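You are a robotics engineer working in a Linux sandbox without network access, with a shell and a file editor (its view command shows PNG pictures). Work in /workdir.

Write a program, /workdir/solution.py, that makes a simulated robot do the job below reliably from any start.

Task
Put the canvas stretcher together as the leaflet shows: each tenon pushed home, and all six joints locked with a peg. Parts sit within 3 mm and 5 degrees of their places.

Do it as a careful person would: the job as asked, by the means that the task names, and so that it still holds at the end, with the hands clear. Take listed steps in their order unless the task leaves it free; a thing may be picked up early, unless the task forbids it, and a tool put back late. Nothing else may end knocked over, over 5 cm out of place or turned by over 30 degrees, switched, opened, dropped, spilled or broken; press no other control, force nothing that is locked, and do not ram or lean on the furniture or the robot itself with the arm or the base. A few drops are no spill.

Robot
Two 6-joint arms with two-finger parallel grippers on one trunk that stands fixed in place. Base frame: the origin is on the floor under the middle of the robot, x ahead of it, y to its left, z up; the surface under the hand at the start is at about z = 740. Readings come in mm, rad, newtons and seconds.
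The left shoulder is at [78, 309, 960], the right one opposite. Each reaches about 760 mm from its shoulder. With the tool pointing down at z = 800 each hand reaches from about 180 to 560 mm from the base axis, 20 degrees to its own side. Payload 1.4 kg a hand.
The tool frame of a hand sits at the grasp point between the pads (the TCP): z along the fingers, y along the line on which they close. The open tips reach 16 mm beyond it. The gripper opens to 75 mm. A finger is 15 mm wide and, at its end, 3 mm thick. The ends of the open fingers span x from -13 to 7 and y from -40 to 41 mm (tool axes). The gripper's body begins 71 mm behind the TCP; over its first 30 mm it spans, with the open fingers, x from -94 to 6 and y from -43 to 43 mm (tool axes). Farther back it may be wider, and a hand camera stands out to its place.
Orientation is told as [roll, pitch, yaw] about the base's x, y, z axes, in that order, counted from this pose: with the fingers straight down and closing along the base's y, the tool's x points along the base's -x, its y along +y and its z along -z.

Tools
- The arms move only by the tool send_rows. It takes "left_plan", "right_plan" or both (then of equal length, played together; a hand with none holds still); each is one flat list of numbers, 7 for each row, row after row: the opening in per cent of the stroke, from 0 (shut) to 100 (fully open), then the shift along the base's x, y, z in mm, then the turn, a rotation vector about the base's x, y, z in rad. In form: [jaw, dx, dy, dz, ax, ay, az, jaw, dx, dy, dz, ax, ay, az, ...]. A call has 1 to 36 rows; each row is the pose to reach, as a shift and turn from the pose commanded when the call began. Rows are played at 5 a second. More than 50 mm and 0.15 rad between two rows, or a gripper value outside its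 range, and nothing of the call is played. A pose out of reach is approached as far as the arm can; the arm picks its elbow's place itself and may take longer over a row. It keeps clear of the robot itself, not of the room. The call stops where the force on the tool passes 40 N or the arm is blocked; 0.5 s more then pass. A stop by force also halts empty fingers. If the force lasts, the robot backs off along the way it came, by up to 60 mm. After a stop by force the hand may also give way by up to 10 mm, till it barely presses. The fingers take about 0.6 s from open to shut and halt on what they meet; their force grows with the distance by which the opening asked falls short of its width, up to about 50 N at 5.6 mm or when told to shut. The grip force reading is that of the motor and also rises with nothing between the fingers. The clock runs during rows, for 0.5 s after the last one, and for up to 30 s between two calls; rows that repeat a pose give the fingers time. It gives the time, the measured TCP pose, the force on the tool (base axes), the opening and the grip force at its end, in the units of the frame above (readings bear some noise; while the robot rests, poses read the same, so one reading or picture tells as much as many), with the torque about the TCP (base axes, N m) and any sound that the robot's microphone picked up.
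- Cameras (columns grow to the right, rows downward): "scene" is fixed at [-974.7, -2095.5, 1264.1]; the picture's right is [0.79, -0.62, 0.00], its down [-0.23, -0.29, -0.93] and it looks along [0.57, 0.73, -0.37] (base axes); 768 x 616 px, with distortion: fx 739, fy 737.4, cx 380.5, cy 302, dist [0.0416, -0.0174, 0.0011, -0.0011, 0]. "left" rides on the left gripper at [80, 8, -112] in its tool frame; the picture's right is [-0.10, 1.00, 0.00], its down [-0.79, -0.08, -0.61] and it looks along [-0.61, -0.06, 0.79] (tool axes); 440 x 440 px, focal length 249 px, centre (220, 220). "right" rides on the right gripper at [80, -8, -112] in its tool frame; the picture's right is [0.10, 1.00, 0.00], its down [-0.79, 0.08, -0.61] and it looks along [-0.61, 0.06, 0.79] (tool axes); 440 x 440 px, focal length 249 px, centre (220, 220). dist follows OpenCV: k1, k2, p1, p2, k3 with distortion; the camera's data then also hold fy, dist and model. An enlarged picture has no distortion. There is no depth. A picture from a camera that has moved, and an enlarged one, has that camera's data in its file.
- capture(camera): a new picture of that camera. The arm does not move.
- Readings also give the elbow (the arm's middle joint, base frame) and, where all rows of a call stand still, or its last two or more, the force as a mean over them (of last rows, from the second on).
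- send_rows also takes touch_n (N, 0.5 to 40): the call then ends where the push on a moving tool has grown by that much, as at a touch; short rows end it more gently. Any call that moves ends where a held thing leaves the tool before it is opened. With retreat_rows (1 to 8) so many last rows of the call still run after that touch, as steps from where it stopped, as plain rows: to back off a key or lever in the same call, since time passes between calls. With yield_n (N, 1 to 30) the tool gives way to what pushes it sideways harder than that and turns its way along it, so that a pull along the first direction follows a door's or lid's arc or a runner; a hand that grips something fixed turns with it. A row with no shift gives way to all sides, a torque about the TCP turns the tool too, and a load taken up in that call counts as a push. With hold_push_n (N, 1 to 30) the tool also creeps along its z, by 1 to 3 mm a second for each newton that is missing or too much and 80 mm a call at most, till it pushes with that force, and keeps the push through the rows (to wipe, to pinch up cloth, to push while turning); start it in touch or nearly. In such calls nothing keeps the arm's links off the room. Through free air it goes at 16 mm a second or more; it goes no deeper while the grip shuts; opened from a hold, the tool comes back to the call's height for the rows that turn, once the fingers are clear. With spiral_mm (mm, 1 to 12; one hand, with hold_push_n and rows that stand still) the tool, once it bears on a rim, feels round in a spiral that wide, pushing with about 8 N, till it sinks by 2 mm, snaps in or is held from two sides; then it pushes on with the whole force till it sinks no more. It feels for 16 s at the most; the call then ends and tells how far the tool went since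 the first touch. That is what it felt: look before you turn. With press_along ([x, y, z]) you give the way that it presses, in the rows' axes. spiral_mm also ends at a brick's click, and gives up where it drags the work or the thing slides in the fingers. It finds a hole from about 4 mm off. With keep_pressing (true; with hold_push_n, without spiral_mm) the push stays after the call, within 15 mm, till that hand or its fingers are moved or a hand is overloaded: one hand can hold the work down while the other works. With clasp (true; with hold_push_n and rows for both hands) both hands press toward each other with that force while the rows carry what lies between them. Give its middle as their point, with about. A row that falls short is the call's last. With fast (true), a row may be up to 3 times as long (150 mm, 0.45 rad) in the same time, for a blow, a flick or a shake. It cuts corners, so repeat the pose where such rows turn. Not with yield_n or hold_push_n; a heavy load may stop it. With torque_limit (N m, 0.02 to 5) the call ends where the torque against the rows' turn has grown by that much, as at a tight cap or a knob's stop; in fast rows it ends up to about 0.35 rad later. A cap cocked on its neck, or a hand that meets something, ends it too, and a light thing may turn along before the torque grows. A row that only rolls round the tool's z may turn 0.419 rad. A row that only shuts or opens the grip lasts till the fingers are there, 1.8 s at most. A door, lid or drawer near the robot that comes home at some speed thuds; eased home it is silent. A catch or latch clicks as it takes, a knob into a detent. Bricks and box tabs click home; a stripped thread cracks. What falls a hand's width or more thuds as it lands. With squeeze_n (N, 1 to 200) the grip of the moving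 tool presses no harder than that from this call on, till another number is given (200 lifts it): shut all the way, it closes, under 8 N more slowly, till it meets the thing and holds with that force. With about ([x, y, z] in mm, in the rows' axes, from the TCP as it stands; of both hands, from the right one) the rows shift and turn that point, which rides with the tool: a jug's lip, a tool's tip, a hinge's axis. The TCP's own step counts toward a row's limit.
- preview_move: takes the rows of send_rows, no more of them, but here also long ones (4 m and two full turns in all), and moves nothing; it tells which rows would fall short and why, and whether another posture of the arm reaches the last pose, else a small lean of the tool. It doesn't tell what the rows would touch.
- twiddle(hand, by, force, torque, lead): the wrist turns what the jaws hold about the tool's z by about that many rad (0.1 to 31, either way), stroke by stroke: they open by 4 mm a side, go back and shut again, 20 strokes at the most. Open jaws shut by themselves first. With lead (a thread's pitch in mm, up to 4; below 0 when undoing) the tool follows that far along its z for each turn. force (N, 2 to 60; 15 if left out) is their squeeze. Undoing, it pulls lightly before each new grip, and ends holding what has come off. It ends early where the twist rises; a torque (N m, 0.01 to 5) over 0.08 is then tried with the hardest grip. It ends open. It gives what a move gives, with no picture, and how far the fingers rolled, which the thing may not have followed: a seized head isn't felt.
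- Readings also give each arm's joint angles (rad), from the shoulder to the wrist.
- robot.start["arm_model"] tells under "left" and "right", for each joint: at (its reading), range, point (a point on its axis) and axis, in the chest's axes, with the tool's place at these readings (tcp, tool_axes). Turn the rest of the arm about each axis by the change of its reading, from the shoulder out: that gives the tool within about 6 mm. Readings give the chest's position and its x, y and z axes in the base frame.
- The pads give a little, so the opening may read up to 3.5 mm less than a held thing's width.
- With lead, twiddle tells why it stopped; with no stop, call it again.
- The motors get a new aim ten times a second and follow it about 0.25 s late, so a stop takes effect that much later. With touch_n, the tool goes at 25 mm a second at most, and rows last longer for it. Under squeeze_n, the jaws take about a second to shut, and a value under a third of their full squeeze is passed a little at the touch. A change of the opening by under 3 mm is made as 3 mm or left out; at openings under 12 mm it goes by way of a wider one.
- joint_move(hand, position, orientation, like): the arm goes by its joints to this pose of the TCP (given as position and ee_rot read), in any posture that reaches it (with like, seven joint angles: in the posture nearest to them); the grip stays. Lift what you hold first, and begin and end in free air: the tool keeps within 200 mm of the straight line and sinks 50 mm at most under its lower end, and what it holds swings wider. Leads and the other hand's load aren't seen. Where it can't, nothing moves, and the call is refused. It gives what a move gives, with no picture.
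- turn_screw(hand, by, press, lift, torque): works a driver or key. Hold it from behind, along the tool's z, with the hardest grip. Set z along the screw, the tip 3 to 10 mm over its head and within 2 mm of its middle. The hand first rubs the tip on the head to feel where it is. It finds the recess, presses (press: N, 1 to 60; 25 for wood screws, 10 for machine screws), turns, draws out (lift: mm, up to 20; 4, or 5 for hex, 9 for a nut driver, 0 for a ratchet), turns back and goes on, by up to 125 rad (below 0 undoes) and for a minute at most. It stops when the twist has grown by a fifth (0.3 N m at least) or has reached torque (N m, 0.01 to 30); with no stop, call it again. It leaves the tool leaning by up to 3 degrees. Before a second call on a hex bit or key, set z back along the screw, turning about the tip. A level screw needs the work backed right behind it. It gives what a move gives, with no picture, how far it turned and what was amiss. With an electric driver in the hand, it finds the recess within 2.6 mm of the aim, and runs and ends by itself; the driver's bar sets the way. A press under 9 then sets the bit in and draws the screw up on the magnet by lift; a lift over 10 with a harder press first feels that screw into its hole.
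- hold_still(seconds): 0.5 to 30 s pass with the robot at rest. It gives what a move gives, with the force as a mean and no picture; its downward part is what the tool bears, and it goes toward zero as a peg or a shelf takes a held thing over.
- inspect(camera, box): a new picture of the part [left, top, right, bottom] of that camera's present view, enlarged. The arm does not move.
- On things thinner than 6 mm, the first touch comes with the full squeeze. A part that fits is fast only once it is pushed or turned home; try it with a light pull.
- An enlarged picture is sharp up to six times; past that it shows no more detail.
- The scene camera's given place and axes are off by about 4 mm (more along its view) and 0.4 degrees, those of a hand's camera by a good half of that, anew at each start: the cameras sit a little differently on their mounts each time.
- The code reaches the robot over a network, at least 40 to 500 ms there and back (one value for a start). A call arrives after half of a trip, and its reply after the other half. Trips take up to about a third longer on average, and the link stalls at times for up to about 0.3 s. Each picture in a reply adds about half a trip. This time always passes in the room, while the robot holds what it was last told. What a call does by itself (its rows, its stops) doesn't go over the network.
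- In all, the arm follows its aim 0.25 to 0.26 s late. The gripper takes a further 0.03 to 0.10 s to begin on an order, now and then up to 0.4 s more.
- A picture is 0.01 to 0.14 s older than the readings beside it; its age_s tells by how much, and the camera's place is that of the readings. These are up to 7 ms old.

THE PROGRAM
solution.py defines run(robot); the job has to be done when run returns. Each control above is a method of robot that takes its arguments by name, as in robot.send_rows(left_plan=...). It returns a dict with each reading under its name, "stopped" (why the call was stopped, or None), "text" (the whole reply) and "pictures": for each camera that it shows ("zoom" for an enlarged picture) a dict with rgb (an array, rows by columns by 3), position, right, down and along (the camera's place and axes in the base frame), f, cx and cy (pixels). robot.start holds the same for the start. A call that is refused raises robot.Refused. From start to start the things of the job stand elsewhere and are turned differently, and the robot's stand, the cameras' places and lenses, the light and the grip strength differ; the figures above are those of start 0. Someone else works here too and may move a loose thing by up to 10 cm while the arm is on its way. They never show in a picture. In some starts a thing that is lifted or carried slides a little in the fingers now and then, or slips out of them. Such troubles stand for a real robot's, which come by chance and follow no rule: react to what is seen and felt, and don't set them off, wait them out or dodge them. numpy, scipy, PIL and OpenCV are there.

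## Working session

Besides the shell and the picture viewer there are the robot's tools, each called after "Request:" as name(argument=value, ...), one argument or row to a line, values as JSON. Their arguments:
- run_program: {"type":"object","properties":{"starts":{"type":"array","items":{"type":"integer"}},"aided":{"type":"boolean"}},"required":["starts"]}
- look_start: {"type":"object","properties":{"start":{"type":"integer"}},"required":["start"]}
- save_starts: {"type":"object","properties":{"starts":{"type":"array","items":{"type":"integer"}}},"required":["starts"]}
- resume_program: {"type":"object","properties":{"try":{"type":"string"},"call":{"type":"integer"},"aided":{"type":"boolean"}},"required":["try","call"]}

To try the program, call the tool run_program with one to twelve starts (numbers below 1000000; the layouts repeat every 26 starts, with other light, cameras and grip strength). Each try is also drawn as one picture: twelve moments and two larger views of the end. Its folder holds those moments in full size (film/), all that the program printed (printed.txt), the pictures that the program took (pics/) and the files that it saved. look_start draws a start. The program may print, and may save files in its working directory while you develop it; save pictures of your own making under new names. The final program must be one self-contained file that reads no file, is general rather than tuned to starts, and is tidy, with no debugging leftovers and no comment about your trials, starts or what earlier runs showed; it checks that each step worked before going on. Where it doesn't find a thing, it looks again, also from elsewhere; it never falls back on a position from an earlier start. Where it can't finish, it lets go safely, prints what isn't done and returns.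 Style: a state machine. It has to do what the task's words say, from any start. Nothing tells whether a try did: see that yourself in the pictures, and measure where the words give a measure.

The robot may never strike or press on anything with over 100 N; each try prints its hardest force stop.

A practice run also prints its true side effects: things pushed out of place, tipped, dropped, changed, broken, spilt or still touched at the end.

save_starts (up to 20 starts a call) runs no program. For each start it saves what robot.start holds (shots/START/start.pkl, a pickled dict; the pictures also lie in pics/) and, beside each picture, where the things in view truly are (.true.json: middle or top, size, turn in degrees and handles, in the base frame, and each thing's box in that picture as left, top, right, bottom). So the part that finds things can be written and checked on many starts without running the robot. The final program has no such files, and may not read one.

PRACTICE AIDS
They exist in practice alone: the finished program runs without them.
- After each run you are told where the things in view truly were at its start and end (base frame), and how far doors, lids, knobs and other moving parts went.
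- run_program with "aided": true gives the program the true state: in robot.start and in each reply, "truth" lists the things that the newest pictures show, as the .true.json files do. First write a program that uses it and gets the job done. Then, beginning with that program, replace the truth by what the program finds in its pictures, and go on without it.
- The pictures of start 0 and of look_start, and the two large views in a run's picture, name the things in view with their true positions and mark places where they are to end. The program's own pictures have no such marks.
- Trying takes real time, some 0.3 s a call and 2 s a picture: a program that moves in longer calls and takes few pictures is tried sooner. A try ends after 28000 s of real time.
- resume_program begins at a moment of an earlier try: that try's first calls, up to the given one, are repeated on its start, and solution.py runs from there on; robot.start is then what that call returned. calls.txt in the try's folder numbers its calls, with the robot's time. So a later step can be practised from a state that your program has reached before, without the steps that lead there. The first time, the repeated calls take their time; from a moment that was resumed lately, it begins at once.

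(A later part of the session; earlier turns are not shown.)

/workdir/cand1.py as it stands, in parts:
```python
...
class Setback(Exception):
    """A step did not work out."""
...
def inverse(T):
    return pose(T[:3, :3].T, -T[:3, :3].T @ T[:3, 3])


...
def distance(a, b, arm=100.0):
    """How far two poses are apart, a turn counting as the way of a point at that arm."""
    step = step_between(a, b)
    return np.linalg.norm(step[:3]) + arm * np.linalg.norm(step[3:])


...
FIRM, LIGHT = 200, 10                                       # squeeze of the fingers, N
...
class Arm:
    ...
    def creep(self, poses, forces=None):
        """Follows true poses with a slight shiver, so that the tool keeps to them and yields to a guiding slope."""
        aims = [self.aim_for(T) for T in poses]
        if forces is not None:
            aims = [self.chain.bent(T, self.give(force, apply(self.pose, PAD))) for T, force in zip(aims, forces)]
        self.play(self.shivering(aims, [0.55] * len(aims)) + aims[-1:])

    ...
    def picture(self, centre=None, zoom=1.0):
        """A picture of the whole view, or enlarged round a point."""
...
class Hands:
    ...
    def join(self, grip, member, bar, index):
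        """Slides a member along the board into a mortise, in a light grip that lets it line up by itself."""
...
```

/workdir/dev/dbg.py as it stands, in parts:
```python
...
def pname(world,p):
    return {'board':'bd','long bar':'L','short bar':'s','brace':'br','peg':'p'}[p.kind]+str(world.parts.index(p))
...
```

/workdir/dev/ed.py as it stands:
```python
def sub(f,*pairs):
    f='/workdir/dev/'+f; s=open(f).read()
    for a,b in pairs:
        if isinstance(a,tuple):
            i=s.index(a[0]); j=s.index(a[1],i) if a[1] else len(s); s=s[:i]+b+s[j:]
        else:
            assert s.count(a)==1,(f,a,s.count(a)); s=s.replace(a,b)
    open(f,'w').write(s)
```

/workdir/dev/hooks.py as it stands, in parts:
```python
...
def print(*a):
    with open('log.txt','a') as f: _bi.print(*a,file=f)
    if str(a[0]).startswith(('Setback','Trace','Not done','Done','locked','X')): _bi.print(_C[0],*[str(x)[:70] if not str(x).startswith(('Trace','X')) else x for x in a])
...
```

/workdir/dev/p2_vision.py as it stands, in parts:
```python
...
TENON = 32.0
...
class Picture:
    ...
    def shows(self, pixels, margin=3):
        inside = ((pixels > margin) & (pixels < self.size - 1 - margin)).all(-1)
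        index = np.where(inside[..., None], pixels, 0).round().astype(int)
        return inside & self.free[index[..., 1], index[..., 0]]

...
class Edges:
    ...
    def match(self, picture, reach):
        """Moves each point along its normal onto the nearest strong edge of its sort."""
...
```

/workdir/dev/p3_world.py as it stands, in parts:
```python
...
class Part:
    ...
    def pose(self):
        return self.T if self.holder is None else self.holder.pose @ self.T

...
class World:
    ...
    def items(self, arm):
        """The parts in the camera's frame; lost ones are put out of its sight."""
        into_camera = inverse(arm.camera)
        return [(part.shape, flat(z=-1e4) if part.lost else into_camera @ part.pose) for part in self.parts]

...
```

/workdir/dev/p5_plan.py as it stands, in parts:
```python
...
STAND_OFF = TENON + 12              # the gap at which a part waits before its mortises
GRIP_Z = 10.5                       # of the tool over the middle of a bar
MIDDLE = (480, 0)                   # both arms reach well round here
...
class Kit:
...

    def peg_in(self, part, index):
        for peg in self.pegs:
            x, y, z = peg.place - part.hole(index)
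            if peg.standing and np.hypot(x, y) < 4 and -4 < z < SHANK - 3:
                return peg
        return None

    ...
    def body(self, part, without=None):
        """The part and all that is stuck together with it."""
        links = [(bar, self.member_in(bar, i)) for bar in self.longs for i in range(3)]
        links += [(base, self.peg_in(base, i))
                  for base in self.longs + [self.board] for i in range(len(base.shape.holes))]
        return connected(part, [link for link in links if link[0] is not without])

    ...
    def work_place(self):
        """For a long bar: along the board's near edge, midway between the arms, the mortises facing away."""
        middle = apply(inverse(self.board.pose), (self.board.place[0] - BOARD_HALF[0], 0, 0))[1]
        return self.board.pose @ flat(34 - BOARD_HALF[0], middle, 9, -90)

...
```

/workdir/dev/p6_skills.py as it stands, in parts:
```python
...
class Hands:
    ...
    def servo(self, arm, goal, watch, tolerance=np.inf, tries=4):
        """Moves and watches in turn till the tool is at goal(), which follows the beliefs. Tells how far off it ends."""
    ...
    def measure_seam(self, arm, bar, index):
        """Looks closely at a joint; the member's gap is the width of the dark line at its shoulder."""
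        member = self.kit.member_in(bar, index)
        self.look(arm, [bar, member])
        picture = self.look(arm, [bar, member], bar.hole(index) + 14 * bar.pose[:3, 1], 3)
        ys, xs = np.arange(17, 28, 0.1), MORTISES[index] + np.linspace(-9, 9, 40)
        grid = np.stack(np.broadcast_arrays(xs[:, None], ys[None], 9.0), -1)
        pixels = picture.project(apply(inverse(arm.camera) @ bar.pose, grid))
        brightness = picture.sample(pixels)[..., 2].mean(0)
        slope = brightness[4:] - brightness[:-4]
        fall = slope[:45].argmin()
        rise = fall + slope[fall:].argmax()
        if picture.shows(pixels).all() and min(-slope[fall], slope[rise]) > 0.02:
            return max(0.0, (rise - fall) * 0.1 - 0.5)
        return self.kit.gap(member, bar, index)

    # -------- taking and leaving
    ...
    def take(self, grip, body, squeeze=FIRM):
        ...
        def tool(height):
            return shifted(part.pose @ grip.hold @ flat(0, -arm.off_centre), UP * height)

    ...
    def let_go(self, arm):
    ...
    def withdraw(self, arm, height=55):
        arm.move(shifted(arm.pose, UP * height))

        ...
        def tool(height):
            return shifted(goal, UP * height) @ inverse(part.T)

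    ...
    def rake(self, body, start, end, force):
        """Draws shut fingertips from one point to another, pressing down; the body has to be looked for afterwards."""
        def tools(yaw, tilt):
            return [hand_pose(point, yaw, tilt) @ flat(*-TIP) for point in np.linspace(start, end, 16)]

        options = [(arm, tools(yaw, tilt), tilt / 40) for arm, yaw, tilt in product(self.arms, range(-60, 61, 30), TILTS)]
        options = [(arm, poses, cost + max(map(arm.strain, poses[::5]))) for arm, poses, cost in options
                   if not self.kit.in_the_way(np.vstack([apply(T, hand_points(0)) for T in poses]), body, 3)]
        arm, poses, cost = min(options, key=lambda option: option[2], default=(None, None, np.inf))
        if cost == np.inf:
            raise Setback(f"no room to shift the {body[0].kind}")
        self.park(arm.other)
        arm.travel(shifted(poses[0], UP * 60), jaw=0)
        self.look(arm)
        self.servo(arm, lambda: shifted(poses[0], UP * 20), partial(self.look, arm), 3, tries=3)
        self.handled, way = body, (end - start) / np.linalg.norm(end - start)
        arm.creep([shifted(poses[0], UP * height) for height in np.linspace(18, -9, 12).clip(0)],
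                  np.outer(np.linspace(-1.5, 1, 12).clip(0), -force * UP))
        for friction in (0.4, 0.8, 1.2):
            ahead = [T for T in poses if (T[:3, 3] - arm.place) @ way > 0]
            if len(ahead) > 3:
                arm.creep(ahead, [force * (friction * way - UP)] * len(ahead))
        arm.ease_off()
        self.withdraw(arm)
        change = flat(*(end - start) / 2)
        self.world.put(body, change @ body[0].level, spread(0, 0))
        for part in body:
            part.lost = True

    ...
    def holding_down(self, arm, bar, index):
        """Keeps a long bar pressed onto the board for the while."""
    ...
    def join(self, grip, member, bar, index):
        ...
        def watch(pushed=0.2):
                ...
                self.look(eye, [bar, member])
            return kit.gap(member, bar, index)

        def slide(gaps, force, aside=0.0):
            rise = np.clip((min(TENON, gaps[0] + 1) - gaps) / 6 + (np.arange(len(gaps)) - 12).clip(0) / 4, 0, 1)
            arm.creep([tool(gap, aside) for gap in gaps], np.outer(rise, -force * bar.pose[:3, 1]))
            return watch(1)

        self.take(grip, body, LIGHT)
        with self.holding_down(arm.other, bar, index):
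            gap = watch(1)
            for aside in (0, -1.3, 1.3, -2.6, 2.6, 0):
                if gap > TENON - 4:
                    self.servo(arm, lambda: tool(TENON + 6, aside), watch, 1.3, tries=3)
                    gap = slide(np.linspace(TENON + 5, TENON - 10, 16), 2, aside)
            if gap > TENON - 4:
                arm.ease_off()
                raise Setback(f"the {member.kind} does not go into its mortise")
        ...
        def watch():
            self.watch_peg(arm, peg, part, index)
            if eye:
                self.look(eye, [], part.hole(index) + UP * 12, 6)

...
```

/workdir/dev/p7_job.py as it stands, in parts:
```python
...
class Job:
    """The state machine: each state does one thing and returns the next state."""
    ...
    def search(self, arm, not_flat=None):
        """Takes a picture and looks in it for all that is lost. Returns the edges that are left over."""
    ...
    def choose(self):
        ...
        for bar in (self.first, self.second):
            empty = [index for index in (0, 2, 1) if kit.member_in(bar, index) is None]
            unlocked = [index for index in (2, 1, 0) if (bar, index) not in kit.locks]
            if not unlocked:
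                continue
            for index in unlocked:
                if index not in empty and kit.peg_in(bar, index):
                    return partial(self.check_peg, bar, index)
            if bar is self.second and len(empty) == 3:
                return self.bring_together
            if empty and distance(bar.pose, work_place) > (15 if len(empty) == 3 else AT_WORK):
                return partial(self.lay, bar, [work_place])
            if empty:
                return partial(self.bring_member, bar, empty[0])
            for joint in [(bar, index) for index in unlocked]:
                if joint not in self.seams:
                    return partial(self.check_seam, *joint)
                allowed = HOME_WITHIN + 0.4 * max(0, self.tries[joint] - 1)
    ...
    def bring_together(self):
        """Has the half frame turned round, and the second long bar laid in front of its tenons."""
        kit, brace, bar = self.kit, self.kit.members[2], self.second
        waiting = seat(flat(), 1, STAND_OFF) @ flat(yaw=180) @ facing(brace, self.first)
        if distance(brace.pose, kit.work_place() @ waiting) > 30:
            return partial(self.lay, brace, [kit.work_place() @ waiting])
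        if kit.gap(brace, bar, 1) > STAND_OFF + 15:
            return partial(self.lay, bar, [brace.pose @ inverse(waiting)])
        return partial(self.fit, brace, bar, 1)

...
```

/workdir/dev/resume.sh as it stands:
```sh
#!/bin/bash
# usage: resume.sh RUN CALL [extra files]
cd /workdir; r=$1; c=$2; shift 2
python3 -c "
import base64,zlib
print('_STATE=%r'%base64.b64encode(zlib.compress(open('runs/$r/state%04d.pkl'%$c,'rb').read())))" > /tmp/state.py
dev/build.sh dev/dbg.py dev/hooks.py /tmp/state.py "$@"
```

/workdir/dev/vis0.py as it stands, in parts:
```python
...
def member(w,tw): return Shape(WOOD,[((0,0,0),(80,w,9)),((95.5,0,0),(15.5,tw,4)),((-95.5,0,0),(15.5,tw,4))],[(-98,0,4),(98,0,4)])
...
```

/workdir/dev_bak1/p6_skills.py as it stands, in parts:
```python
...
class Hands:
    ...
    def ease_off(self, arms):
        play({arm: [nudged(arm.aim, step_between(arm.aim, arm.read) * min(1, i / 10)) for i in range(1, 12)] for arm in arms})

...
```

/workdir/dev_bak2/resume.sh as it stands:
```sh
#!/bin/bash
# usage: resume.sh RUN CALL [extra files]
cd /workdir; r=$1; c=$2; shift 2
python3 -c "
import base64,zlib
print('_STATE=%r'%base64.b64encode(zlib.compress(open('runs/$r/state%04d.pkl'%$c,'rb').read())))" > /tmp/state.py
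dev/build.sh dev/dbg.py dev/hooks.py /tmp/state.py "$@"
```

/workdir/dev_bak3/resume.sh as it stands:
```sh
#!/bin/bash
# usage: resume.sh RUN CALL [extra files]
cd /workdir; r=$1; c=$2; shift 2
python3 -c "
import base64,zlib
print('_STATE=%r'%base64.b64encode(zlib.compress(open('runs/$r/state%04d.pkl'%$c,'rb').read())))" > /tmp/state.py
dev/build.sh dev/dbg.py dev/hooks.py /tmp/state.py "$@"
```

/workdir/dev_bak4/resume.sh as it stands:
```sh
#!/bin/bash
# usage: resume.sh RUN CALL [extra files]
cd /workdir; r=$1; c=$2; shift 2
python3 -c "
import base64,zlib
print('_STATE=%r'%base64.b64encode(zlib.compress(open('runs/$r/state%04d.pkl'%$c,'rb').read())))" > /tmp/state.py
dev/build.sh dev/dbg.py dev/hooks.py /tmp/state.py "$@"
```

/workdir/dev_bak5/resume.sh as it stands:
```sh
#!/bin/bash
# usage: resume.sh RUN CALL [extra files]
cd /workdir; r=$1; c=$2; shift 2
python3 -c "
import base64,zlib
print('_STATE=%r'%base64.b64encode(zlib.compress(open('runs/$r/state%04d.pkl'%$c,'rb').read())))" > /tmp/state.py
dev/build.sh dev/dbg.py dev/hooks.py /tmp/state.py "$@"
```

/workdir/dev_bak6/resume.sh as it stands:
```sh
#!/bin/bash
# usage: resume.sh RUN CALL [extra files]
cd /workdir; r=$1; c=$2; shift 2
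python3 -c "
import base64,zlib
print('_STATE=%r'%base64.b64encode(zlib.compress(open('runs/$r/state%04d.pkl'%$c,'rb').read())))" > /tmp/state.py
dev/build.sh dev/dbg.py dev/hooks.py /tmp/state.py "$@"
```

View /tmp/m.png

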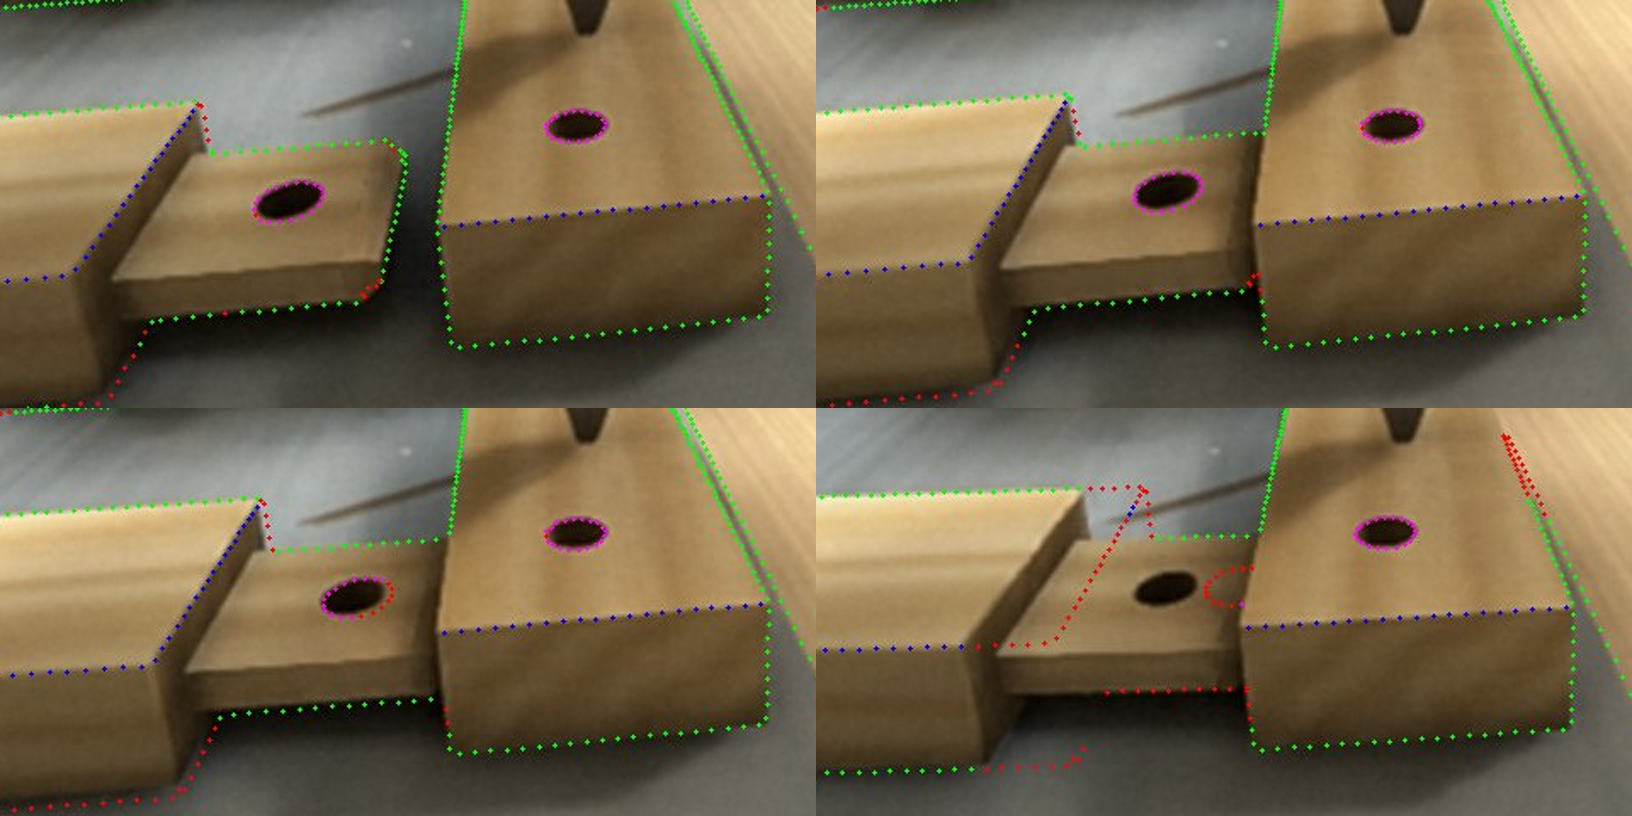

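```bash
cd /workdir && cat > /tmp/fs.py <<'E'
import re,glob,sys
for f in sorted(glob.glob('runs/0[34]*_start*/log.txt')):
    L=open(f).read().split('\n'); i=0; nf=0
    while i<len(L):
        if re.match(r'== call \d+ t \d+ fit',L[i]):
            j=i+1; rows=[]
            while j<len(L) and not L[j].startswith('=='):
                m=re.search(r'watch<(slide)?.*rel \[(\S+) (\S+) (\S+) \| (\S+) (\S+) (\S+)\]',L[j])
                if m: rows.append((m.group(1),[float(v) for v in m.groups()[1:]]))
                j+=1
            rows=rows[1::2]
            prev=L[i-1]
            second = 'pegs -0' in prev or 'pegs 0' in prev
            sl=[(k,r) for k,(s,r) in enumerate(rows) if s]
            if sl and second and 'br5' in L[i] and rows[0][1][1]>130:
                k=sl[0][0]; b=rows[k-1][1]
                print(f[5:-8],'pre x%.1f z%.1f r%.1f yaw%.1f'%(b[0],b[2],b[3],abs(b[5])-90),'|',' '.join('%.0f(x%.1f,%.1f)'%(r[1]-100,r[0],abs(r[5])-90) for _,r in sl))
            i=j
        else: i+=1
E
python3 /tmp/fs.py > /tmp/fs.txt; wc -l /tmp/fs.txt; tail -62 /tmp/fs.txt; echo; awk -F'|' '{split($2,a,"("); if (a[1]+0>22) print}' /tmp/fs.txt | head -40
```

```text
47 /tmp/fs.txt
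030_start0 pre x-1.0 z-0.1 r-0.0 yaw0.2 | 31(x-0.7,0.6) 24(x0.8,-0.3) 0(x0.6,-0.1)
030_start3 pre x0.5 z-0.7 r-0.1 yaw0.2 | 21(x-0.0,-0.1) 0(x-0.1,-0.1)
030_start6 pre x-0.1 z0.2 r0.1 yaw0.0 | 22(x-0.2,-0.1) 0(x0.1,-0.1)
030_start8 pre x-0.5 z-0.1 r0.1 yaw-0.1 | 22(x-0.4,-0.2) -0(x0.2,-0.2)
034_start3 pre x-0.7 z-0.2 r-0.0 yaw-0.1 | 30(x-0.3,-0.5) 27(x1.2,0.5) 32(x-2.4,0.1) 32(x1.5,-0.6) 31(x-2.8,0.0) 29(x0.3,0.0)
035_start1 pre x-0.6 z-0.0 r-0.1 yaw-0.1 | 20(x-0.1,-0.2) 0(x0.3,0.0)
035_start2 pre x-0.0 z-0.4 r-0.1 yaw0.3 | 22(x-0.5,-0.4) 0(x-0.5,-0.3)
035_start4 pre x-0.3 z-0.2 r-0.1 yaw0.2 | 24(x-0.2,0.2) 0(x0.1,0.1)
035_start5 pre x-0.8 z-0.2 r0.1 yaw-0.1 | 21(x-0.6,0.2) 0(x0.2,0.3)
035_start7 pre x-1.1 z-0.3 r-0.2 yaw-0.1 | 21(x-0.2,-0.2) 0(x0.4,0.1)
035_start9 pre x0.3 z-0.1 r-0.0 yaw0.3 | 31(x0.4,-0.2) 23(x0.4,0.1) 0(x0.1,-0.1)
036_start1 pre x-0.3 z0.0 r-0.1 yaw-0.2 | 31(x-0.6,-0.4) 25(x0.3,0.1) 0(x0.6,0.1)
039_start12460 pre x-0.6 z0.3 r0.1 yaw0.0 | 31(x-0.8,-0.5) 23(x0.7,0.1) 0(x0.6,0.0)
044_start20006 pre x-0.9 z-0.1 r0.1 yaw0.4 | 22(x-0.0,0.2) 0(x0.2,0.4)
044_start20007 pre x0.1 z-0.1 r-0.0 yaw0.0 | 22(x0.5,-0.2) 0(x-0.4,0.3)
044_start20021 pre x-1.0 z0.1 r0.1 yaw-0.3 | 21(x-0.3,-0.2) 1(x0.3,0.0)
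044_start20024 pre x-1.5 z0.1 r0.1 yaw0.4 | 23(x0.4,-0.2) -0(x0.7,-0.2)
044_start20027 pre x-0.6 z0.0 r0.0 yaw0.0 | 20(x0.2,-0.1) -0(x0.3,0.0)
044_start20037 pre x-0.1 z-0.5 r-0.1 yaw0.3 | 19(x0.2,0.1) 0(x-0.4,0.2)
044_start20038 pre x-0.4 z-0.3 r0.0 yaw0.1 | 21(x-0.7,0.5) 0(x0.0,0.1)
044_start20048 pre x-1.5 z-0.5 r0.2 yaw0.0 | 22(x-0.0,0.1) 1(x0.1,0.0) 1(x-0.0,0.0) 1(x-0.1,0.1) 1(x-1.1,0.7)
044_start20074 pre x-0.4 z-0.1 r-0.0 yaw0.2 | 25(x0.1,0.0) 0(x-0.3,0.1)
044_start6234 pre x-1.2 z-0.5 r0.0 yaw0.1 | 31(x-0.2,0.4) 24(x-0.1,0.2) 0(x0.2,-0.1)
046_start20013 pre x-0.7 z-0.0 r0.1 yaw0.3 | 18(x0.4,-0.1) 1(x0.0,-0.1) 1(x-0.2,-0.1) 1(x0.8,-0.6) 2(x1.2,-0.8)
046_start20025 pre x-0.9 z-0.1 r0.0 yaw0.2 | 20(x-0.5,0.3) 0(x-0.1,0.2)
046_start20049 pre x-0.1 z-0.3 r-0.2 yaw0.0 | 29(x0.5,0.2) 23(x0.5,0.1) 0(x0.5,0.0)
046_start20051 pre x-0.6 z-0.3 r-0.1 yaw0.0 | 23(x-0.4,-0.3) 0(x-0.1,-0.3)
046_start20056 pre x-1.2 z-0.5 r0.1 yaw0.2 | 21(x0.2,0.0) 1(x0.3,-0.1) 1(x0.2,0.0) 1(x0.0,0.1) 2(x-1.4,0.8)
046_start31007 pre x-0.8 z-0.1 r0.1 yaw0.3 | 21(x-0.4,0.4) 0(x0.3,0.1)
046_start32111 pre x-0.8 z-0.3 r0.1 yaw0.1 | 21(x-0.7,0.2) 0(x-0.0,0.2)
046_start33215 pre x0.3 z0.2 r0.1 yaw-0.2 | 22(x0.5,0.0) 0(x0.3,-0.1)
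046_start34319 pre x-0.1 z-0.2 r-0.1 yaw-0.1 | 21(x-0.0,0.0) 0(x-0.0,-0.1)
046_start35423 pre x0.2 z0.1 r-0.1 yaw-0.1 | 23(x-0.0,-0.1) 1(x0.2,0.1) 1(x0.1,-0.2) 1(x0.5,0.1) 1(x1.2,0.5)
046_start36527 pre x0.1 z-0.3 r0.1 yaw0.1 | 30(x1.3,0.4) 30(x1.6,0.2) 32(x-1.8,0.4) 23(x0.8,0.1) -1(x-0.5,-0.3)
046_start37631 pre x-0.6 z-0.2 r-0.0 yaw0.3 | 22(x-0.2,-0.2) 0(x0.1,0.1)
047_start20013 pre x-0.6 z-0.1 r0.0 yaw0.3 | 22(x-0.6,0.4) 0(x0.3,0.0)
047_start20038 pre x-0.2 z-0.3 r0.1 yaw0.0 | 20(x-0.6,0.4) 0(x-0.2,0.1)
047_start20048 pre x-0.7 z-0.0 r-0.1 yaw-0.4 | 20(x-0.3,-0.3) 1(x-0.0,0.0) 1(x-0.1,-0.1) 1(x-0.4,-0.2) 1(x-0.6,-0.5)
047_start20049 pre x-0.9 z-0.2 r0.0 yaw-0.2 | 22(x0.2,-0.1) 0(x0.2,0.0)
047_start20051 pre x-0.2 z-0.4 r-0.0 yaw-0.2 | 22(x-0.0,0.2) 0(x-0.2,0.3)
047_start20056 pre x-0.4 z-0.1 r-0.0 yaw0.0 | 22(x0.2,0.0) -0(x-0.1,0.0)
047_start31007 pre x0.2 z0.0 r0.0 yaw0.2 | 31(x-1.2,0.4) 26(x1.2,-0.6) 20(x3.6,-1.9) 19(x3.1,-1.3) 16(x3.3,-1.1) 14(x3.2,-0.7)
047_start34319 pre x-0.1 z-0.5 r-0.0 yaw0.1 | 30(x-0.2,-0.1) 23(x0.7,-0.2) 0(x0.8,-0.3)
047_start41004 pre x0.2 z-0.2 r-0.2 yaw0.1 | 22(x-0.2,0.2) 0(x-0.0,0.1)
047_start42109 pre x-1.3 z0.2 r-0.2 yaw-0.3 | 23(x0.1,0.0) 1(x0.2,-0.2) 1(x0.4,0.0) 1(x-0.0,-0.2) 1(x-0.1,-0.3)
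047_start43214 pre x-0.0 z-0.3 r0.1 yaw-0.1 | 31(x-1.1,0.6) 23(x1.2,-0.4) 0(x0.6,0.0)
047_start6234 pre x-0.7 z-0.3 r0.1 yaw0.0 | 20(x-0.1,0.2) -0(x-0.0,0.1)

030_start0 pre x-1.0 z-0.1 r-0.0 yaw0.2 | 31(x-0.7,0.6) 24(x0.8,-0.3) 0(x0.6,-0.1)
034_start3 pre x-0.7 z-0.2 r-0.0 yaw-0.1 | 30(x-0.3,-0.5) 27(x1.2,0.5) 32(x-2.4,0.1) 32(x1.5,-0.6) 31(x-2.8,0.0) 29(x0.3,0.0)
035_start4 pre x-0.3 z-0.2 r-0.1 yaw0.2 | 24(x-0.2,0.2) 0(x0.1,0.1)
035_start9 pre x0.3 z-0.1 r-0.0 yaw0.3 | 31(x0.4,-0.2) 23(x0.4,0.1) 0(x0.1,-0.1)
036_start1 pre x-0.3 z0.0 r-0.1 yaw-0.2 | 31(x-0.6,-0.4) 25(x0.3,0.1) 0(x0.6,0.1)
039_start12460 pre x-0.6 z0.3 r0.1 yaw0.0 | 31(x-0.8,-0.5) 23(x0.7,0.1) 0(x0.6,0.0)
044_start20024 pre x-1.5 z0.1 r0.1 yaw0.4 | 23(x0.4,-0.2) -0(x0.7,-0.2)
044_start20074 pre x-0.4 z-0.1 r-0.0 yaw0.2 | 25(x0.1,0.0) 0(x-0.3,0.1)
044_start6234 pre x-1.2 z-0.5 r0.0 yaw0.1 | 31(x-0.2,0.4) 24(x-0.1,0.2) 0(x0.2,-0.1)
046_start20049 pre x-0.1 z-0.3 r-0.2 yaw0.0 | 29(x0.5,0.2) 23(x0.5,0.1) 0(x0.5,0.0)
046_start20051 pre x-0.6 z-0.3 r-0.1 yaw0.0 | 23(x-0.4,-0.3) 0(x-0.1,-0.3)
046_start35423 pre x0.2 z0.1 r-0.1 yaw-0.1 | 23(x-0.0,-0.1) 1(x0.2,0.1) 1(x0.1,-0.2) 1(x0.5,0.1) 1(x1.2,0.5)
046_start36527 pre x0.1 z-0.3 r0.1 yaw0.1 | 30(x1.3,0.4) 30(x1.6,0.2) 32(x-1.8,0.4) 23(x0.8,0.1) -1(x-0.5,-0.3)
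047_start31007 pre x0.2 z0.0 r0.0 yaw0.2 | 31(x-1.2,0.4) 26(x1.2,-0.6) 20(x3.6,-1.9) 19(x3.1,-1.3) 16(x3.3,-1.1) 14(x3.2,-0.7)
047_start34319 pre x-0.1 z-0.5 r-0.0 yaw0.1 | 30(x-0.2,-0.1) 23(x0.7,-0.2) 0(x0.8,-0.3)
047_start42109 pre x-1.3 z0.2 r-0.2 yaw-0.3 | 23(x0.1,0.0) 1(x0.2,-0.2) 1(x0.4,0.0) 1(x-0.0,-0.2) 1(x-0.1,-0.3)
047_start43214 pre x-0.0 z-0.3 r0.1 yaw-0.1 | 31(x-1.1,0.6) 23(x1.2,-0.4) 0(x0.6,0.0)
```

```bash
cd /workdir && sed -e "s/if sl and second and 'br5' in L\[i\] and rows\[0\]\[1\]\[1\]>130:/if sl and not (second and 'br5' in L[i] and rows[0][1][1]>130):/" /tmp/fs.py > /tmp/fs2.py && python3 /tmp/fs2.py > /tmp/fs2.txt; wc -l /tmp/fs2.txt; sed -E 's/\([^)]*\)//g; s/.*\| //; s/-//g' /tmp/fs2.txt | sed -E 's/^(1[0-9]|2[0-5]) /in /' | sort | uniq -c | sort -rn | head -30; grep -n "Setback" runs/034_start3/log.txt | head; sed -n 1,400p /tmp/fs.txt | grep -c .
```

```text
141 /tmp/fs2.txt
     97 in 1
     39 in 0
      4 0
      1 in 2
11:Setback: forced drop
36:Setback: the peg is not where it was
78:Setback: forced drop
130:Setback: forced drop
149:Setback: forced drop
332:Setback: the brace does not go into its mortise
380:Setback: forced drop
396:Setback: forced drop
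47
```

```bash
cd /workdir && for r in 046_start36527 047_start34319 047_start43214 046_start20049 044_start6234 047_start31007; do echo $r $(grep -B1 "fit br5" runs/$r/log.txt | grep "pegs -\?0" | head -1 | cut -c1-22); done
```

```text
046_start36527 == call 471 t 1001 cho
047_start34319 == call 445 t 970 choo
047_start43214 == call 467 t 977 choo
046_start20049 == call 445 t 841 choo
044_start6234 == call 481 t 1007 cho
047_start31007 == call 480 t 986 choo
```

```bash
cd /workdir && rm -rf dev_bak7 && cp -r dev dev_bak7 && python3 - <<'E'
import sys; sys.path.insert(0,'dev')
from ed import sub
sub('p5_plan.py',
 ("GRIP_Z = 10.5 ", "JAMMED = 8.0                        # a tenon that a push leaves this far out has caught on something\nGRIP_Z = 10.5 "),
 ("    def peg_in(self, part, index):", '''    def widest_gap(self, bar):
        return max(min(self.gap(member, bar, index) for member in self.members) for index in range(3))

    def peg_in(self, part, index):'''))
sub('p6_skills.py',
 ('''        if picture.shows(pixels).all() and min(-slope[fall], slope[rise]) > 0.02:
            return max(0.0, (rise - fall) * 0.1 - 0.5)
        return self.kit.gap(member, bar, index)
''','''        believed = self.kit.gap(member, bar, index)
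        if believed < JAMMED and picture.shows(pixels).all() and min(-slope[fall], slope[rise]) > 0.02:
            return max(0.0, (rise - fall) * 0.1 - 0.5)
        return believed
'''),
 (('''        self.take(grip, body, LIGHT)
''','''            arm.ease_off()
            self.let_go(arm)
        self.withdraw(arm)
'''),'''        def push(gap, force):
            return slide(np.r_[np.linspace(gap, 0, 12), np.zeros(8)], force)

        def enter(gap, aside):
            if gap < TENON + 3:
                arm.sag = np.zeros(6)
                arm.creep([tool(back) for back in np.linspace(gap, TENON + 6, 14)], [2 * bar.pose[:3, 1]] * 14)
                watch(1)
            self.servo(arm, lambda: tool(TENON + 6, aside), watch, 1.3, tries=3)
            return slide(np.linspace(TENON + 5, TENON - 10, 16), 2, aside)

        self.take(grip, body, LIGHT)
        with self.holding_down(arm.other, bar, index):
            gap = watch(1)
            for aside in (0, -1.3, 1.3, -2.6, 2.6, 0):
                gap = enter(gap, aside) if gap > JAMMED else gap
                gap = push(gap, 2.5) if gap < TENON - 4 else gap
                if gap < JAMMED:
                    break
            else:
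                arm.ease_off()
                raise Setback(f"the {member.kind} does not go into its mortise")
            for force in (3, 4, 5):
                gap = push(gap, force) if 0.6 < gap < JAMMED else gap
'''))
sub('p7_job.py',
 ("            if bar is self.second and len(empty) == 3:\n","            if bar is self.second and kit.widest_gap(bar) > JAMMED:\n"),
 ('''        if distance(brace.pose, kit.work_place() @ waiting) > 30:
            return partial(self.lay, brace, [kit.work_place() @ waiting])
        if kit.gap(brace, bar, 1) > STAND_OFF + 15:
            return partial(self.lay, bar, [brace.pose @ inverse(waiting)])
''','''        if bar not in kit.body(brace):
            if distance(brace.pose, kit.work_place() @ waiting) > 30:
                return partial(self.lay, brace, [kit.work_place() @ waiting])
            if kit.gap(brace, bar, 1) > STAND_OFF + 15:
                return partial(self.lay, bar, [brace.pose @ inverse(waiting)])
'''))
E
cat > dev/x9.py <<'E'
_lock0=Job.lock
def _stop(s,bar,index):
    print('X seams',{(pname(s.world,b),i):round(float(g),1) for (b,i),g in s.seams.items()}); s.finish=lambda: None
Job.lock=_stop
E
dev/resume.sh 047_start31007 540 dev/x9.py; grep -n "" runs/047_start31007/calls.txt | sed -n '538,543p'
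```

```text
538:538 1107.7 s send_rows
539:539 1107.8 s capture
540:540 1108.4 s inspect
541:541 1115.0 s send_rows
542:542 1118.3 s send_rows
```

Request:
resume_program(
  try="047_start31007",
  call=540,
)

```text
start 31007: the program ran to its end; ended at 1197 s after 48 calls; force stops 0; side effects: none; picture: runs/048_start31007/film.png
truly, at the start (base frame, mm): long stretcher bar middle [450.0, 40.0, 761.0], turned -92.0 degrees; long stretcher bar middle [573.0, 291.0, 761.0], turned 178.0 degrees; short stretcher bar middle [558.0, -189.0, 761.0], turned -92.0 degrees; short stretcher bar middle [555.0, -274.0, 761.0], turned -92.0 degrees; narrow cross brace middle [576.0, 381.0, 761.0], turned -92.0 degrees; locking peg middle [428.0, -350.0, 768.0], turned -92.0 degrees; locking peg middle [478.0, -351.0, 768.0], turned -92.0 degrees; locking peg middle [528.0, -353.0, 768.0], turned -92.0 degrees; locking peg middle [578.0, -355.0, 768.0], turned -92.0 degrees; locking peg middle [628.0, -356.0, 768.0], turned -92.0 degrees; locking peg middle [677.0, -358.0, 768.0], turned -92.0 degrees
truly, at the end (base frame, mm): long stretcher bar middle [612.0, -27.0, 761.0], turned 81.0 degrees; long stretcher bar middle [414.0, 6.0, 761.0], turned -100.0 degrees; short stretcher bar middle [492.0, -139.0, 761.0], turned -99.0 degrees; short stretcher bar middle [534.0, 118.0, 761.0], turned 81.0 degrees; narrow cross brace middle [512.0, -10.0, 761.0], turned 80.0 degrees; locking peg middle [589.0, -155.0, 768.0], turned 115.0 degrees; locking peg middle [477.0, -351.0, 768.0], turned -92.0 degrees; locking peg middle [609.0, -27.0, 768.0], turned 92.0 degrees; locking peg middle [577.0, -355.0, 768.0], turned -92.0 degrees; locking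 peg middle [627.0, -356.0, 768.0], turned -92.0 degrees; locking peg middle [631.0, 101.0, 768.0], turned 70.0 degrees; stretcher work board middle [565.0, 36.0, 755.0], turned -92.0 degrees; stretcher leaflet middle [870.0, 60.0, 873.0], turned -90.0 degrees
588 X seams {('L2', 1): 0.0, ('L2', 2): 1.0, ('L2', 0): 0.2}
```

```bash
cd /workdir && cut -c1-170 runs/048_start31007/log.txt | grep -v "^  [0-9]* L" | head -60
```

```text
== call 540 t 0 choose L1[627.7 -47.5 761.0 | -0.0 0.0 76.5] gaps 0.0 0.0 0.0 pegs 0.0 0.0 0.0 L2[410.8 -0.6 761.0 | 0.0 0.0 -100.0] gaps - 21.9 14.0 pegs - - -
== call 540 t 0 fit br5[530.5 -24.2 761.0 | -0.0 -0.0 -13.5] L2[410.8 -0.6 761.0 | 0.0 0.0 -100.0] 1
     take br5 right [-55.0 0.0 10.5 | 180.0 16.0 180.0]
  241 R take<join<fit br5:81/1.00(9/1.0)
  242 R take bd0:10/0.47(10/0.5) br5:80/1.00(10/1.0)
  243 R take br5:74/0.98(10/0.9)
  244 R take<join<fit br5:39/0.98(10/0.9)
     gap 27.6 in hand [-54.3 -0.9 9.9 | 180.0 16.1 -179.9]
  248 R watch<join<fit L2:137/0.99(23/1.0) br5:40/0.98(10/1.0) rel [4.8 121.9 -0.2 | -0.0 -0.0 87.4] F [-0.4  0.   0.3]
  250 R watch<enter<join<fit L2:84/1.00(13/1.0) br5:63/0.99(23/1.0) rel [0.4 145.6 2.1 | 0.0 1.2 89.5] F [-2.9 -2.1  0.2]
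  252 R watch<enter L2:103/0.99(29/1.0) br5:61/0.99(21/1.0) rel [-0.4 138.2 0.0 | 0.0 0.1 90.1] F [-0.6 -0.1 -0.2]
  254 R watch<slide<enter<join L2:144/0.99(22/1.0) br5:34/0.95(6/1.0) rel [-0.7 120.4 -0.3 | 0.0 -0.1 90.5] F [ 7.1  4.2 -1. ]
  256 R watch<slide<push<join L2:165/0.89(17/1.0) br5:10/0.95(0/0.0) rel [-0.3 100.4 -0.2 | -0.1 -0.1 90.3] F [ 0.5 -1.6 -1.1]
== call 577 t 1177 check_seam L2[409.8 -0.5 761.0 | 0.0 0.0 -100.2] 1
  257 R measure_seam<_m<check_seam L2:186/0.88(20/1.0) br5:55/0.85(0/0.0) rel [-0.3 101.0 -0.0 | -0.0 0.0 90.2] F [1.  0.9 0.3]
  258 R measure_seam<_m<check_seam L2:113/0.88(30/1.0) br5:79/0.94(0/0.5) rel [-0.3 101.0 -0.0 | -0.0 0.0 90.2] F [1.  0.9 0.3]
     seam 0.0 believed 1.0
== call 581 t 1184 choose L1[608.0 -35.5 761.0 | -0.0 -0.0 80.1] gaps 0.0 -0.0 -0.0 pegs 0.0 0.0 -0.0 L2[410.0 -0.7 761.0 | 0.0 0.0 -100.2] gaps 0.3 1.0 1.7 pegs - - -
== call 581 t 1184 check_seam L2[410.0 -0.7 761.0 | 0.0 0.0 -100.2] 2
  259 R measure_seam<_m<check_seam L2:127/0.99(29/1.0) s4:59/1.00(0/1.0) rel [129.3 101.8 0.0 | -0.0 -0.0 90.2] F [ 0.4  1.5 -0.1]
  260 R measure_seam<_m<check_seam L2:101/1.00(40/1.0) s4:84/1.00(0/1.0) rel [129.4 101.7 0.0 | -0.0 -0.0 90.2] F [ 0.4  1.5 -0.1]
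     seam 1.0 believed 1.7
== call 584 t 1188 choose L1[608.1 -36.0 761.0 | -0.0 0.0 80.1] gaps 0.2 0.0 0.0 pegs -0.0 -0.0 0.0 L2[410.0 -1.3 761.0 | 0.0 0.0 -100.2] gaps 0.3 1.0 1.7 pegs - - -
== call 584 t 1188 check_seam L2[410.0 -1.3 761.0 | 0.0 0.0 -100.2] 0
     seam 0.2 believed 0.2
== call 588 t 1196 choose L1[608.2 -36.2 761.0 | -0.0 0.0 80.1] gaps -0.0 -0.0 -0.0 pegs -0.0 0.0 0.0 L2[410.2 -1.6 761.0 | 0.0 -0.0 -100.2] gaps 0.2 1.0 1.8 pegs - - -
X seams {('L2', 1): 0.0, ('L2', 2): 1.0, ('L2', 0): 0.2}
```

```bash
cd /workdir && dev/resume.sh 047_start31007 480 dev/x9.py
```

```text
(no output)
```

Request:
resume_program(
  try="047_start31007",
  call=480,
)

```text
start 31007: the program ran to its end; ended at 1327 s after 182 calls; force stops 0; side effects: none; picture: runs/049_start31007/film.png
truly, at the start (base frame, mm): long stretcher bar middle [450.0, 40.0, 761.0], turned -92.0 degrees; long stretcher bar middle [573.0, 291.0, 761.0], turned 178.0 degrees; short stretcher bar middle [558.0, -189.0, 761.0], turned -92.0 degrees; short stretcher bar middle [555.0, -274.0, 761.0], turned -92.0 degrees; narrow cross brace middle [576.0, 381.0, 761.0], turned -92.0 degrees; locking peg middle [428.0, -350.0, 768.0], turned -92.0 degrees; locking peg middle [478.0, -351.0, 768.0], turned -92.0 degrees; locking peg middle [528.0, -353.0, 768.0], turned -92.0 degrees; locking peg middle [578.0, -355.0, 768.0], turned -92.0 degrees; locking peg middle [628.0, -356.0, 768.0], turned -92.0 degrees; locking peg middle [677.0, -358.0, 768.0], turned -92.0 degrees
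truly, at the end (base frame, mm): long stretcher bar middle [654.0, 0.0, 761.0], turned 89.0 degrees; long stretcher bar middle [454.0, 3.0, 761.0], turned -91.0 degrees; short stretcher bar middle [553.0, -129.0, 761.0], turned -91.0 degrees; short stretcher bar middle [556.0, 131.0, 761.0], turned 89.0 degrees; narrow cross brace middle [553.0, 1.0, 761.0], turned 89.0 degrees; locking peg middle [652.0, -130.0, 768.0], turned 123.0 degrees; locking peg middle [478.0, -352.0, 768.0], turned -92.0 degrees; locking peg middle [652.0, 0.0, 768.0], turned 78.0 degrees; locking peg middle [577.0, -355.0, 768.0], turned -92.0 degrees; locking peg middle [627.0, -356.0, 768.0], turned -92.0 degrees; locking peg middle [654.0, 130.0, 768.0], turned 78.0 degrees; stretcher work board middle [565.0, 36.0, 755.0], turned -92.0 degrees; stretcher leaflet middle [870.0, 60.0, 873.0], turned -90.0 degrees
566 Setback: the brace does not go into its mortise
602 Setback: the long bar is not where it was
662 X seams {('L2', 1): 0.0, ('L2', 2): 1.0, ('L2', 0): -0.1}
```

```bash
cd /workdir && cut -c1-170 runs/049_start31007/log.txt | grep -v "^  [0-9]* L" | grep "watch\|seam \|servo\|Setb" | head -60; dev/resume.sh 046_start36527 471 dev/x9.py
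```

```text
  218 R watch<join<fit bd0:8/0.63(8/0.6) L2:96/0.93(30/1.0) br5:56/0.99(23/1.0) rel [0.1 144.2 0.1 | -0.1 0.0 90.1] F [-0.9 -0.6  0.4]
  220 R watch<enter bd0:8/0.64(8/0.6) L2:92/0.99(29/1.0) br5:54/0.99(21/1.0) rel [-0.2 137.9 0.1 | -0.0 0.2 89.7] F [-1.6 -1.1 -1. ]
  222 R watch<slide<enter<join bd0:8/0.58(8/0.6) L2:109/1.00(25/1.0) br5:46/1.00(19/1.0) rel [-1.3 130.8 -0.0 | 0.4 -0.1 90.5] F [ 1.3 -0.7 -1.5]
  224 R watch<enter<join<fit bd0:8/0.65(8/0.7) L2:97/0.98(30/1.0) br5:50/0.99(22/1.0) rel [-1.7 142.7 1.8 | 0.3 1.1 89.3] F [ 1.9  1.7 -0.5]
  226 R watch<enter bd0:8/0.49(8/0.5) L2:99/0.99(29/1.0) br5:47/0.99(19/1.0) rel [0.8 138.0 -0.0 | 0.0 0.2 90.0] F [1.1 0.8 0. ]
  228 R watch<slide<enter<join bd0:8/0.49(8/0.5) L2:120/0.98(25/1.0) br5:40/1.00(19/1.0) rel [-0.6 130.9 0.2 | 0.5 0.1 90.7] F [ 1.3  0.7 -1.3]
  230 R watch<enter<join<fit bd0:8/0.39(8/0.4) L2:96/1.00(30/1.0) br5:45/0.98(22/1.0) rel [-0.3 143.4 2.0 | 0.2 1.2 89.3] F [ 2.8  2.6 -0.4]
  232 R watch<enter L2:94/1.00(27/1.0) br5:42/0.99(19/1.0) rel [-1.6 137.4 -0.0 | -0.1 0.1 89.9] F [ 0.4  0.1 -0.3]
  234 R watch<slide<enter<join L2:133/0.91(24/1.0) br5:28/0.97(12/1.0) rel [-1.7 130.9 0.1 | 0.4 0.1 90.7] F [ 0.9 -1.1 -1.7]
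  236 R watch<enter<join<fit L2:94/1.00(29/1.0) br5:39/0.99(21/1.0) rel [-0.0 143.0 2.7 | 0.3 1.6 89.8] F [-1.4 -0.8 -1.8]
  238 R watch<enter L2:114/0.97(26/1.0) br5:35/1.00(19/1.0) rel [1.3 137.3 -0.1 | 0.2 0.2 90.1] F [ 2.2  1.4 -0.3]
  240 R watch<enter L2:114/0.95(26/1.0) br5:35/1.00(19/1.0) rel [1.7 137.5 -0.2 | 0.0 0.2 90.1] F [0.6 1.1 0. ]
  242 R watch<slide<enter<join L2:129/0.88(23/1.0) br5:24/1.00(11/1.0) rel [0.4 131.9 0.1 | 0.4 0.1 91.3] F [ 7.1  3.6 -3.6]
  244 R watch<enter<join<fit L2:92/1.00(28/1.0) br5:34/0.98(19/1.0) rel [0.7 142.9 2.1 | 0.2 1.3 89.2] F [ 0.6  1.3 -0.7]
  246 R watch<enter L2:118/0.92(24/1.0) br5:27/1.00(14/1.0) rel [-2.2 136.6 -0.1 | 0.0 0.1 89.9] F [-0.3 -0.9 -1.3]
  248 R watch<enter L2:118/0.91(25/1.0) br5:31/1.00(17/1.0) rel [-2.4 137.8 0.0 | 0.0 0.3 89.9] F [-1.  -0.4 -0.7]
  250 R watch<slide<enter<join bd0:9/0.03(9/0.0) L2:130/0.87(22/1.0) br5:21/0.96(9/1.0) rel [-4.0 131.9 0.3 | 0.5 0.5 90.5] F [ 3.8  1.8 -2.6]
  252 R watch<enter<join<fit L2:118/0.90(26/1.0) br5:29/0.98(17/1.0) rel [-0.7 142.2 2.1 | 0.1 1.5 89.7] F [0.9 1.1 0.3]
  254 R watch<enter L2:118/0.88(23/1.0) br5:18/1.00(8/1.0) rel [-0.0 136.6 -0.4 | -0.0 0.3 90.1] F [-0.8 -0.9  0. ]
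  256 R watch<enter L2:116/0.89(23/1.0) br5:19/1.00(9/1.0) rel [-0.4 137.4 0.3 | 0.0 0.4 89.9] F [ 0.9  0.5 -0.4]
  258 R watch<enter L2:113/0.86(23/1.0) br5:18/1.00(8/1.0) rel [-0.3 139.0 -0.0 | 0.0 0.2 90.1] F [ 0.6  1.3 -0.3]
        servo failed [-1.09 -0.08 -0.93] [-0.07 -0.24 -0.09] sag [ 0.71 -0.25 -1.24]
  260 R watch<slide<enter<join L2:136/0.85(19/1.0) br5:9/1.00(0/1.0) rel [0.7 128.8 -0.3 | 0.1 -0.1 89.7] F [ 1.9  0.6 -0.4]
Setback: the brace does not go into its mortise
Setback: the long bar is not where it was
  282 R watch<join<fit bd0:8/0.62(8/0.6) L2:122/1.00(24/1.0) br5:37/1.00(12/1.0) rel [2.5 126.8 -0.3 | -0.2 -0.1 88.9] F [ 0.6 -1.2 -0.5]
  284 R watch<enter<join<fit L2:85/1.00(21/1.0) br5:54/0.95(23/0.9) rel [1.7 146.4 2.7 | 0.2 1.5 89.4] F [-5.3 -4.6 -0.2]
  286 R watch<enter L2:99/1.00(29/1.0) br5:50/1.00(20/1.0) rel [-1.1 137.7 0.2 | -0.0 0.2 89.9] F [-1.4 -0.9 -0.4]
  288 R watch<enter L2:97/0.99(29/1.0) br5:50/1.00(20/1.0) rel [-1.1 138.6 -0.2 | 0.2 -0.0 90.1] F [0.7 1.5 0.2]
  290 R watch<enter L2:99/0.99(29/1.0) br5:49/0.99(20/1.0) rel [-0.5 137.7 0.3 | 0.1 0.2 90.1] F [1.6 1.3 0. ]
  292 R watch<slide<enter<join bd0:8/0.48(8/0.5) L2:148/0.89(22/1.0) br5:21/1.00(1/1.0) rel [-0.4 121.4 -0.2 | 0.1 -0.1 90.3] F [6.7 4.6 0.6]
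  294 R watch<slide<push<join bd0:9/0.53(9/0.5) L2:169/0.88(16/1.0) rel [-0.1 100.5 -0.1 | 0.0 0.1 90.1] F [2.3 0.2 0.3]
== call 651 t 1307 check_seam L2[449.0 -3.3 761.0 | 0.0 0.0 -91.5] 1
  295 R measure_seam<_m<check_seam L2:195/0.91(27/1.0) br5:46/0.99(0/0.0) rel [-0.3 100.7 -0.0 | -0.0 0.0 90.1] F [-2.  -1.3  0.3]
  296 R measure_seam<_m<check_seam L2:100/0.96(30/1.0) br5:65/1.00(0/0.0) rel [-0.3 100.8 -0.0 | -0.0 0.0 90.1] F [-2.  -1.3  0.3]
     seam 0.0 believed 0.8
== call 655 t 1314 check_seam L2[449.1 -3.6 761.0 | 0.0 0.0 -91.5] 2
  297 R measure_seam<_m<check_seam L2:133/1.00(34/1.0) s4:59/1.00(0/1.0) rel [129.5 101.9 -0.0 | -0.0 -0.0 90.2] F [1.  1.4 0.3]
  298 R measure_seam<_m<check_seam L2:111/1.00(50/1.0) s4:82/1.00(0/1.0) rel [129.8 101.6 -0.0 | -0.0 -0.0 90.1] F [1.  1.4 0.3]
     seam 1.0 believed 1.6
== call 658 t 1318 check_seam L2[449.4 -4.3 761.0 | 0.0 0.0 -91.4] 0
     seam -0.1 believed -0.1
```

Request:
resume_program(
  try="046_start36527",
  call=471,
)

```text
start 36527: the program ran to its end; ended at 1109 s after 52 calls; force stops 0; side effects: none; picture: runs/050_start36527/film.png
truly, at the start (base frame, mm): long stretcher bar middle [450.0, 60.0, 761.0], turned -90.0 degrees; long stretcher bar middle [565.0, 315.0, 761.0], turned 180.0 degrees; short stretcher bar middle [565.0, -165.0, 761.0], turned -90.0 degrees; short stretcher bar middle [565.0, -250.0, 761.0], turned -90.0 degrees; narrow cross brace middle [565.0, 405.0, 761.0], turned -90.0 degrees; locking peg middle [440.0, -330.0, 768.0], turned -90.0 degrees; locking peg middle [490.0, -330.0, 768.0], turned -90.0 degrees; locking peg middle [540.0, -330.0, 768.0], turned -90.0 degrees; locking peg middle [590.0, -330.0, 768.0], turned -90.0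 degrees; locking peg middle [640.0, -330.0, 768.0], turned -90.0 degrees; locking peg middle [690.0, -330.0, 768.0], turned -90.0 degrees
truly, at the end (base frame, mm): long stretcher bar middle [640.0, 13.0, 761.0], turned 90.0 degrees; long stretcher bar middle [439.0, 12.0, 761.0], turned -90.0 degrees; short stretcher bar middle [541.0, -117.0, 761.0], turned -90.0 degrees; short stretcher bar middle [540.0, 143.0, 761.0], turned 90.0 degrees; narrow cross brace middle [539.0, 13.0, 761.0], turned 90.0 degrees; locking peg middle [639.0, -117.0, 768.0], turned 124.0 degrees; locking peg middle [490.0, -330.0, 768.0], turned -90.0 degrees; locking peg middle [638.0, 13.0, 768.0], turned 100.0 degrees; locking peg middle [590.0, -330.0, 768.0], turned -90.0 degrees; locking peg middle [640.0, -330.0, 768.0], turned -90.0 degrees; locking peg middle [638.0, 143.0, 768.0], turned 79.0 degrees; stretcher work board middle [565.0, 60.0, 755.0], turned -90.0 degrees; stretcher leaflet middle [870.0, 60.0, 873.0], turned -90.0 degrees
523 X seams {('L2', 1): 0.1, ('L2', 2): 0.3, ('L2', 0): 0.3}
```

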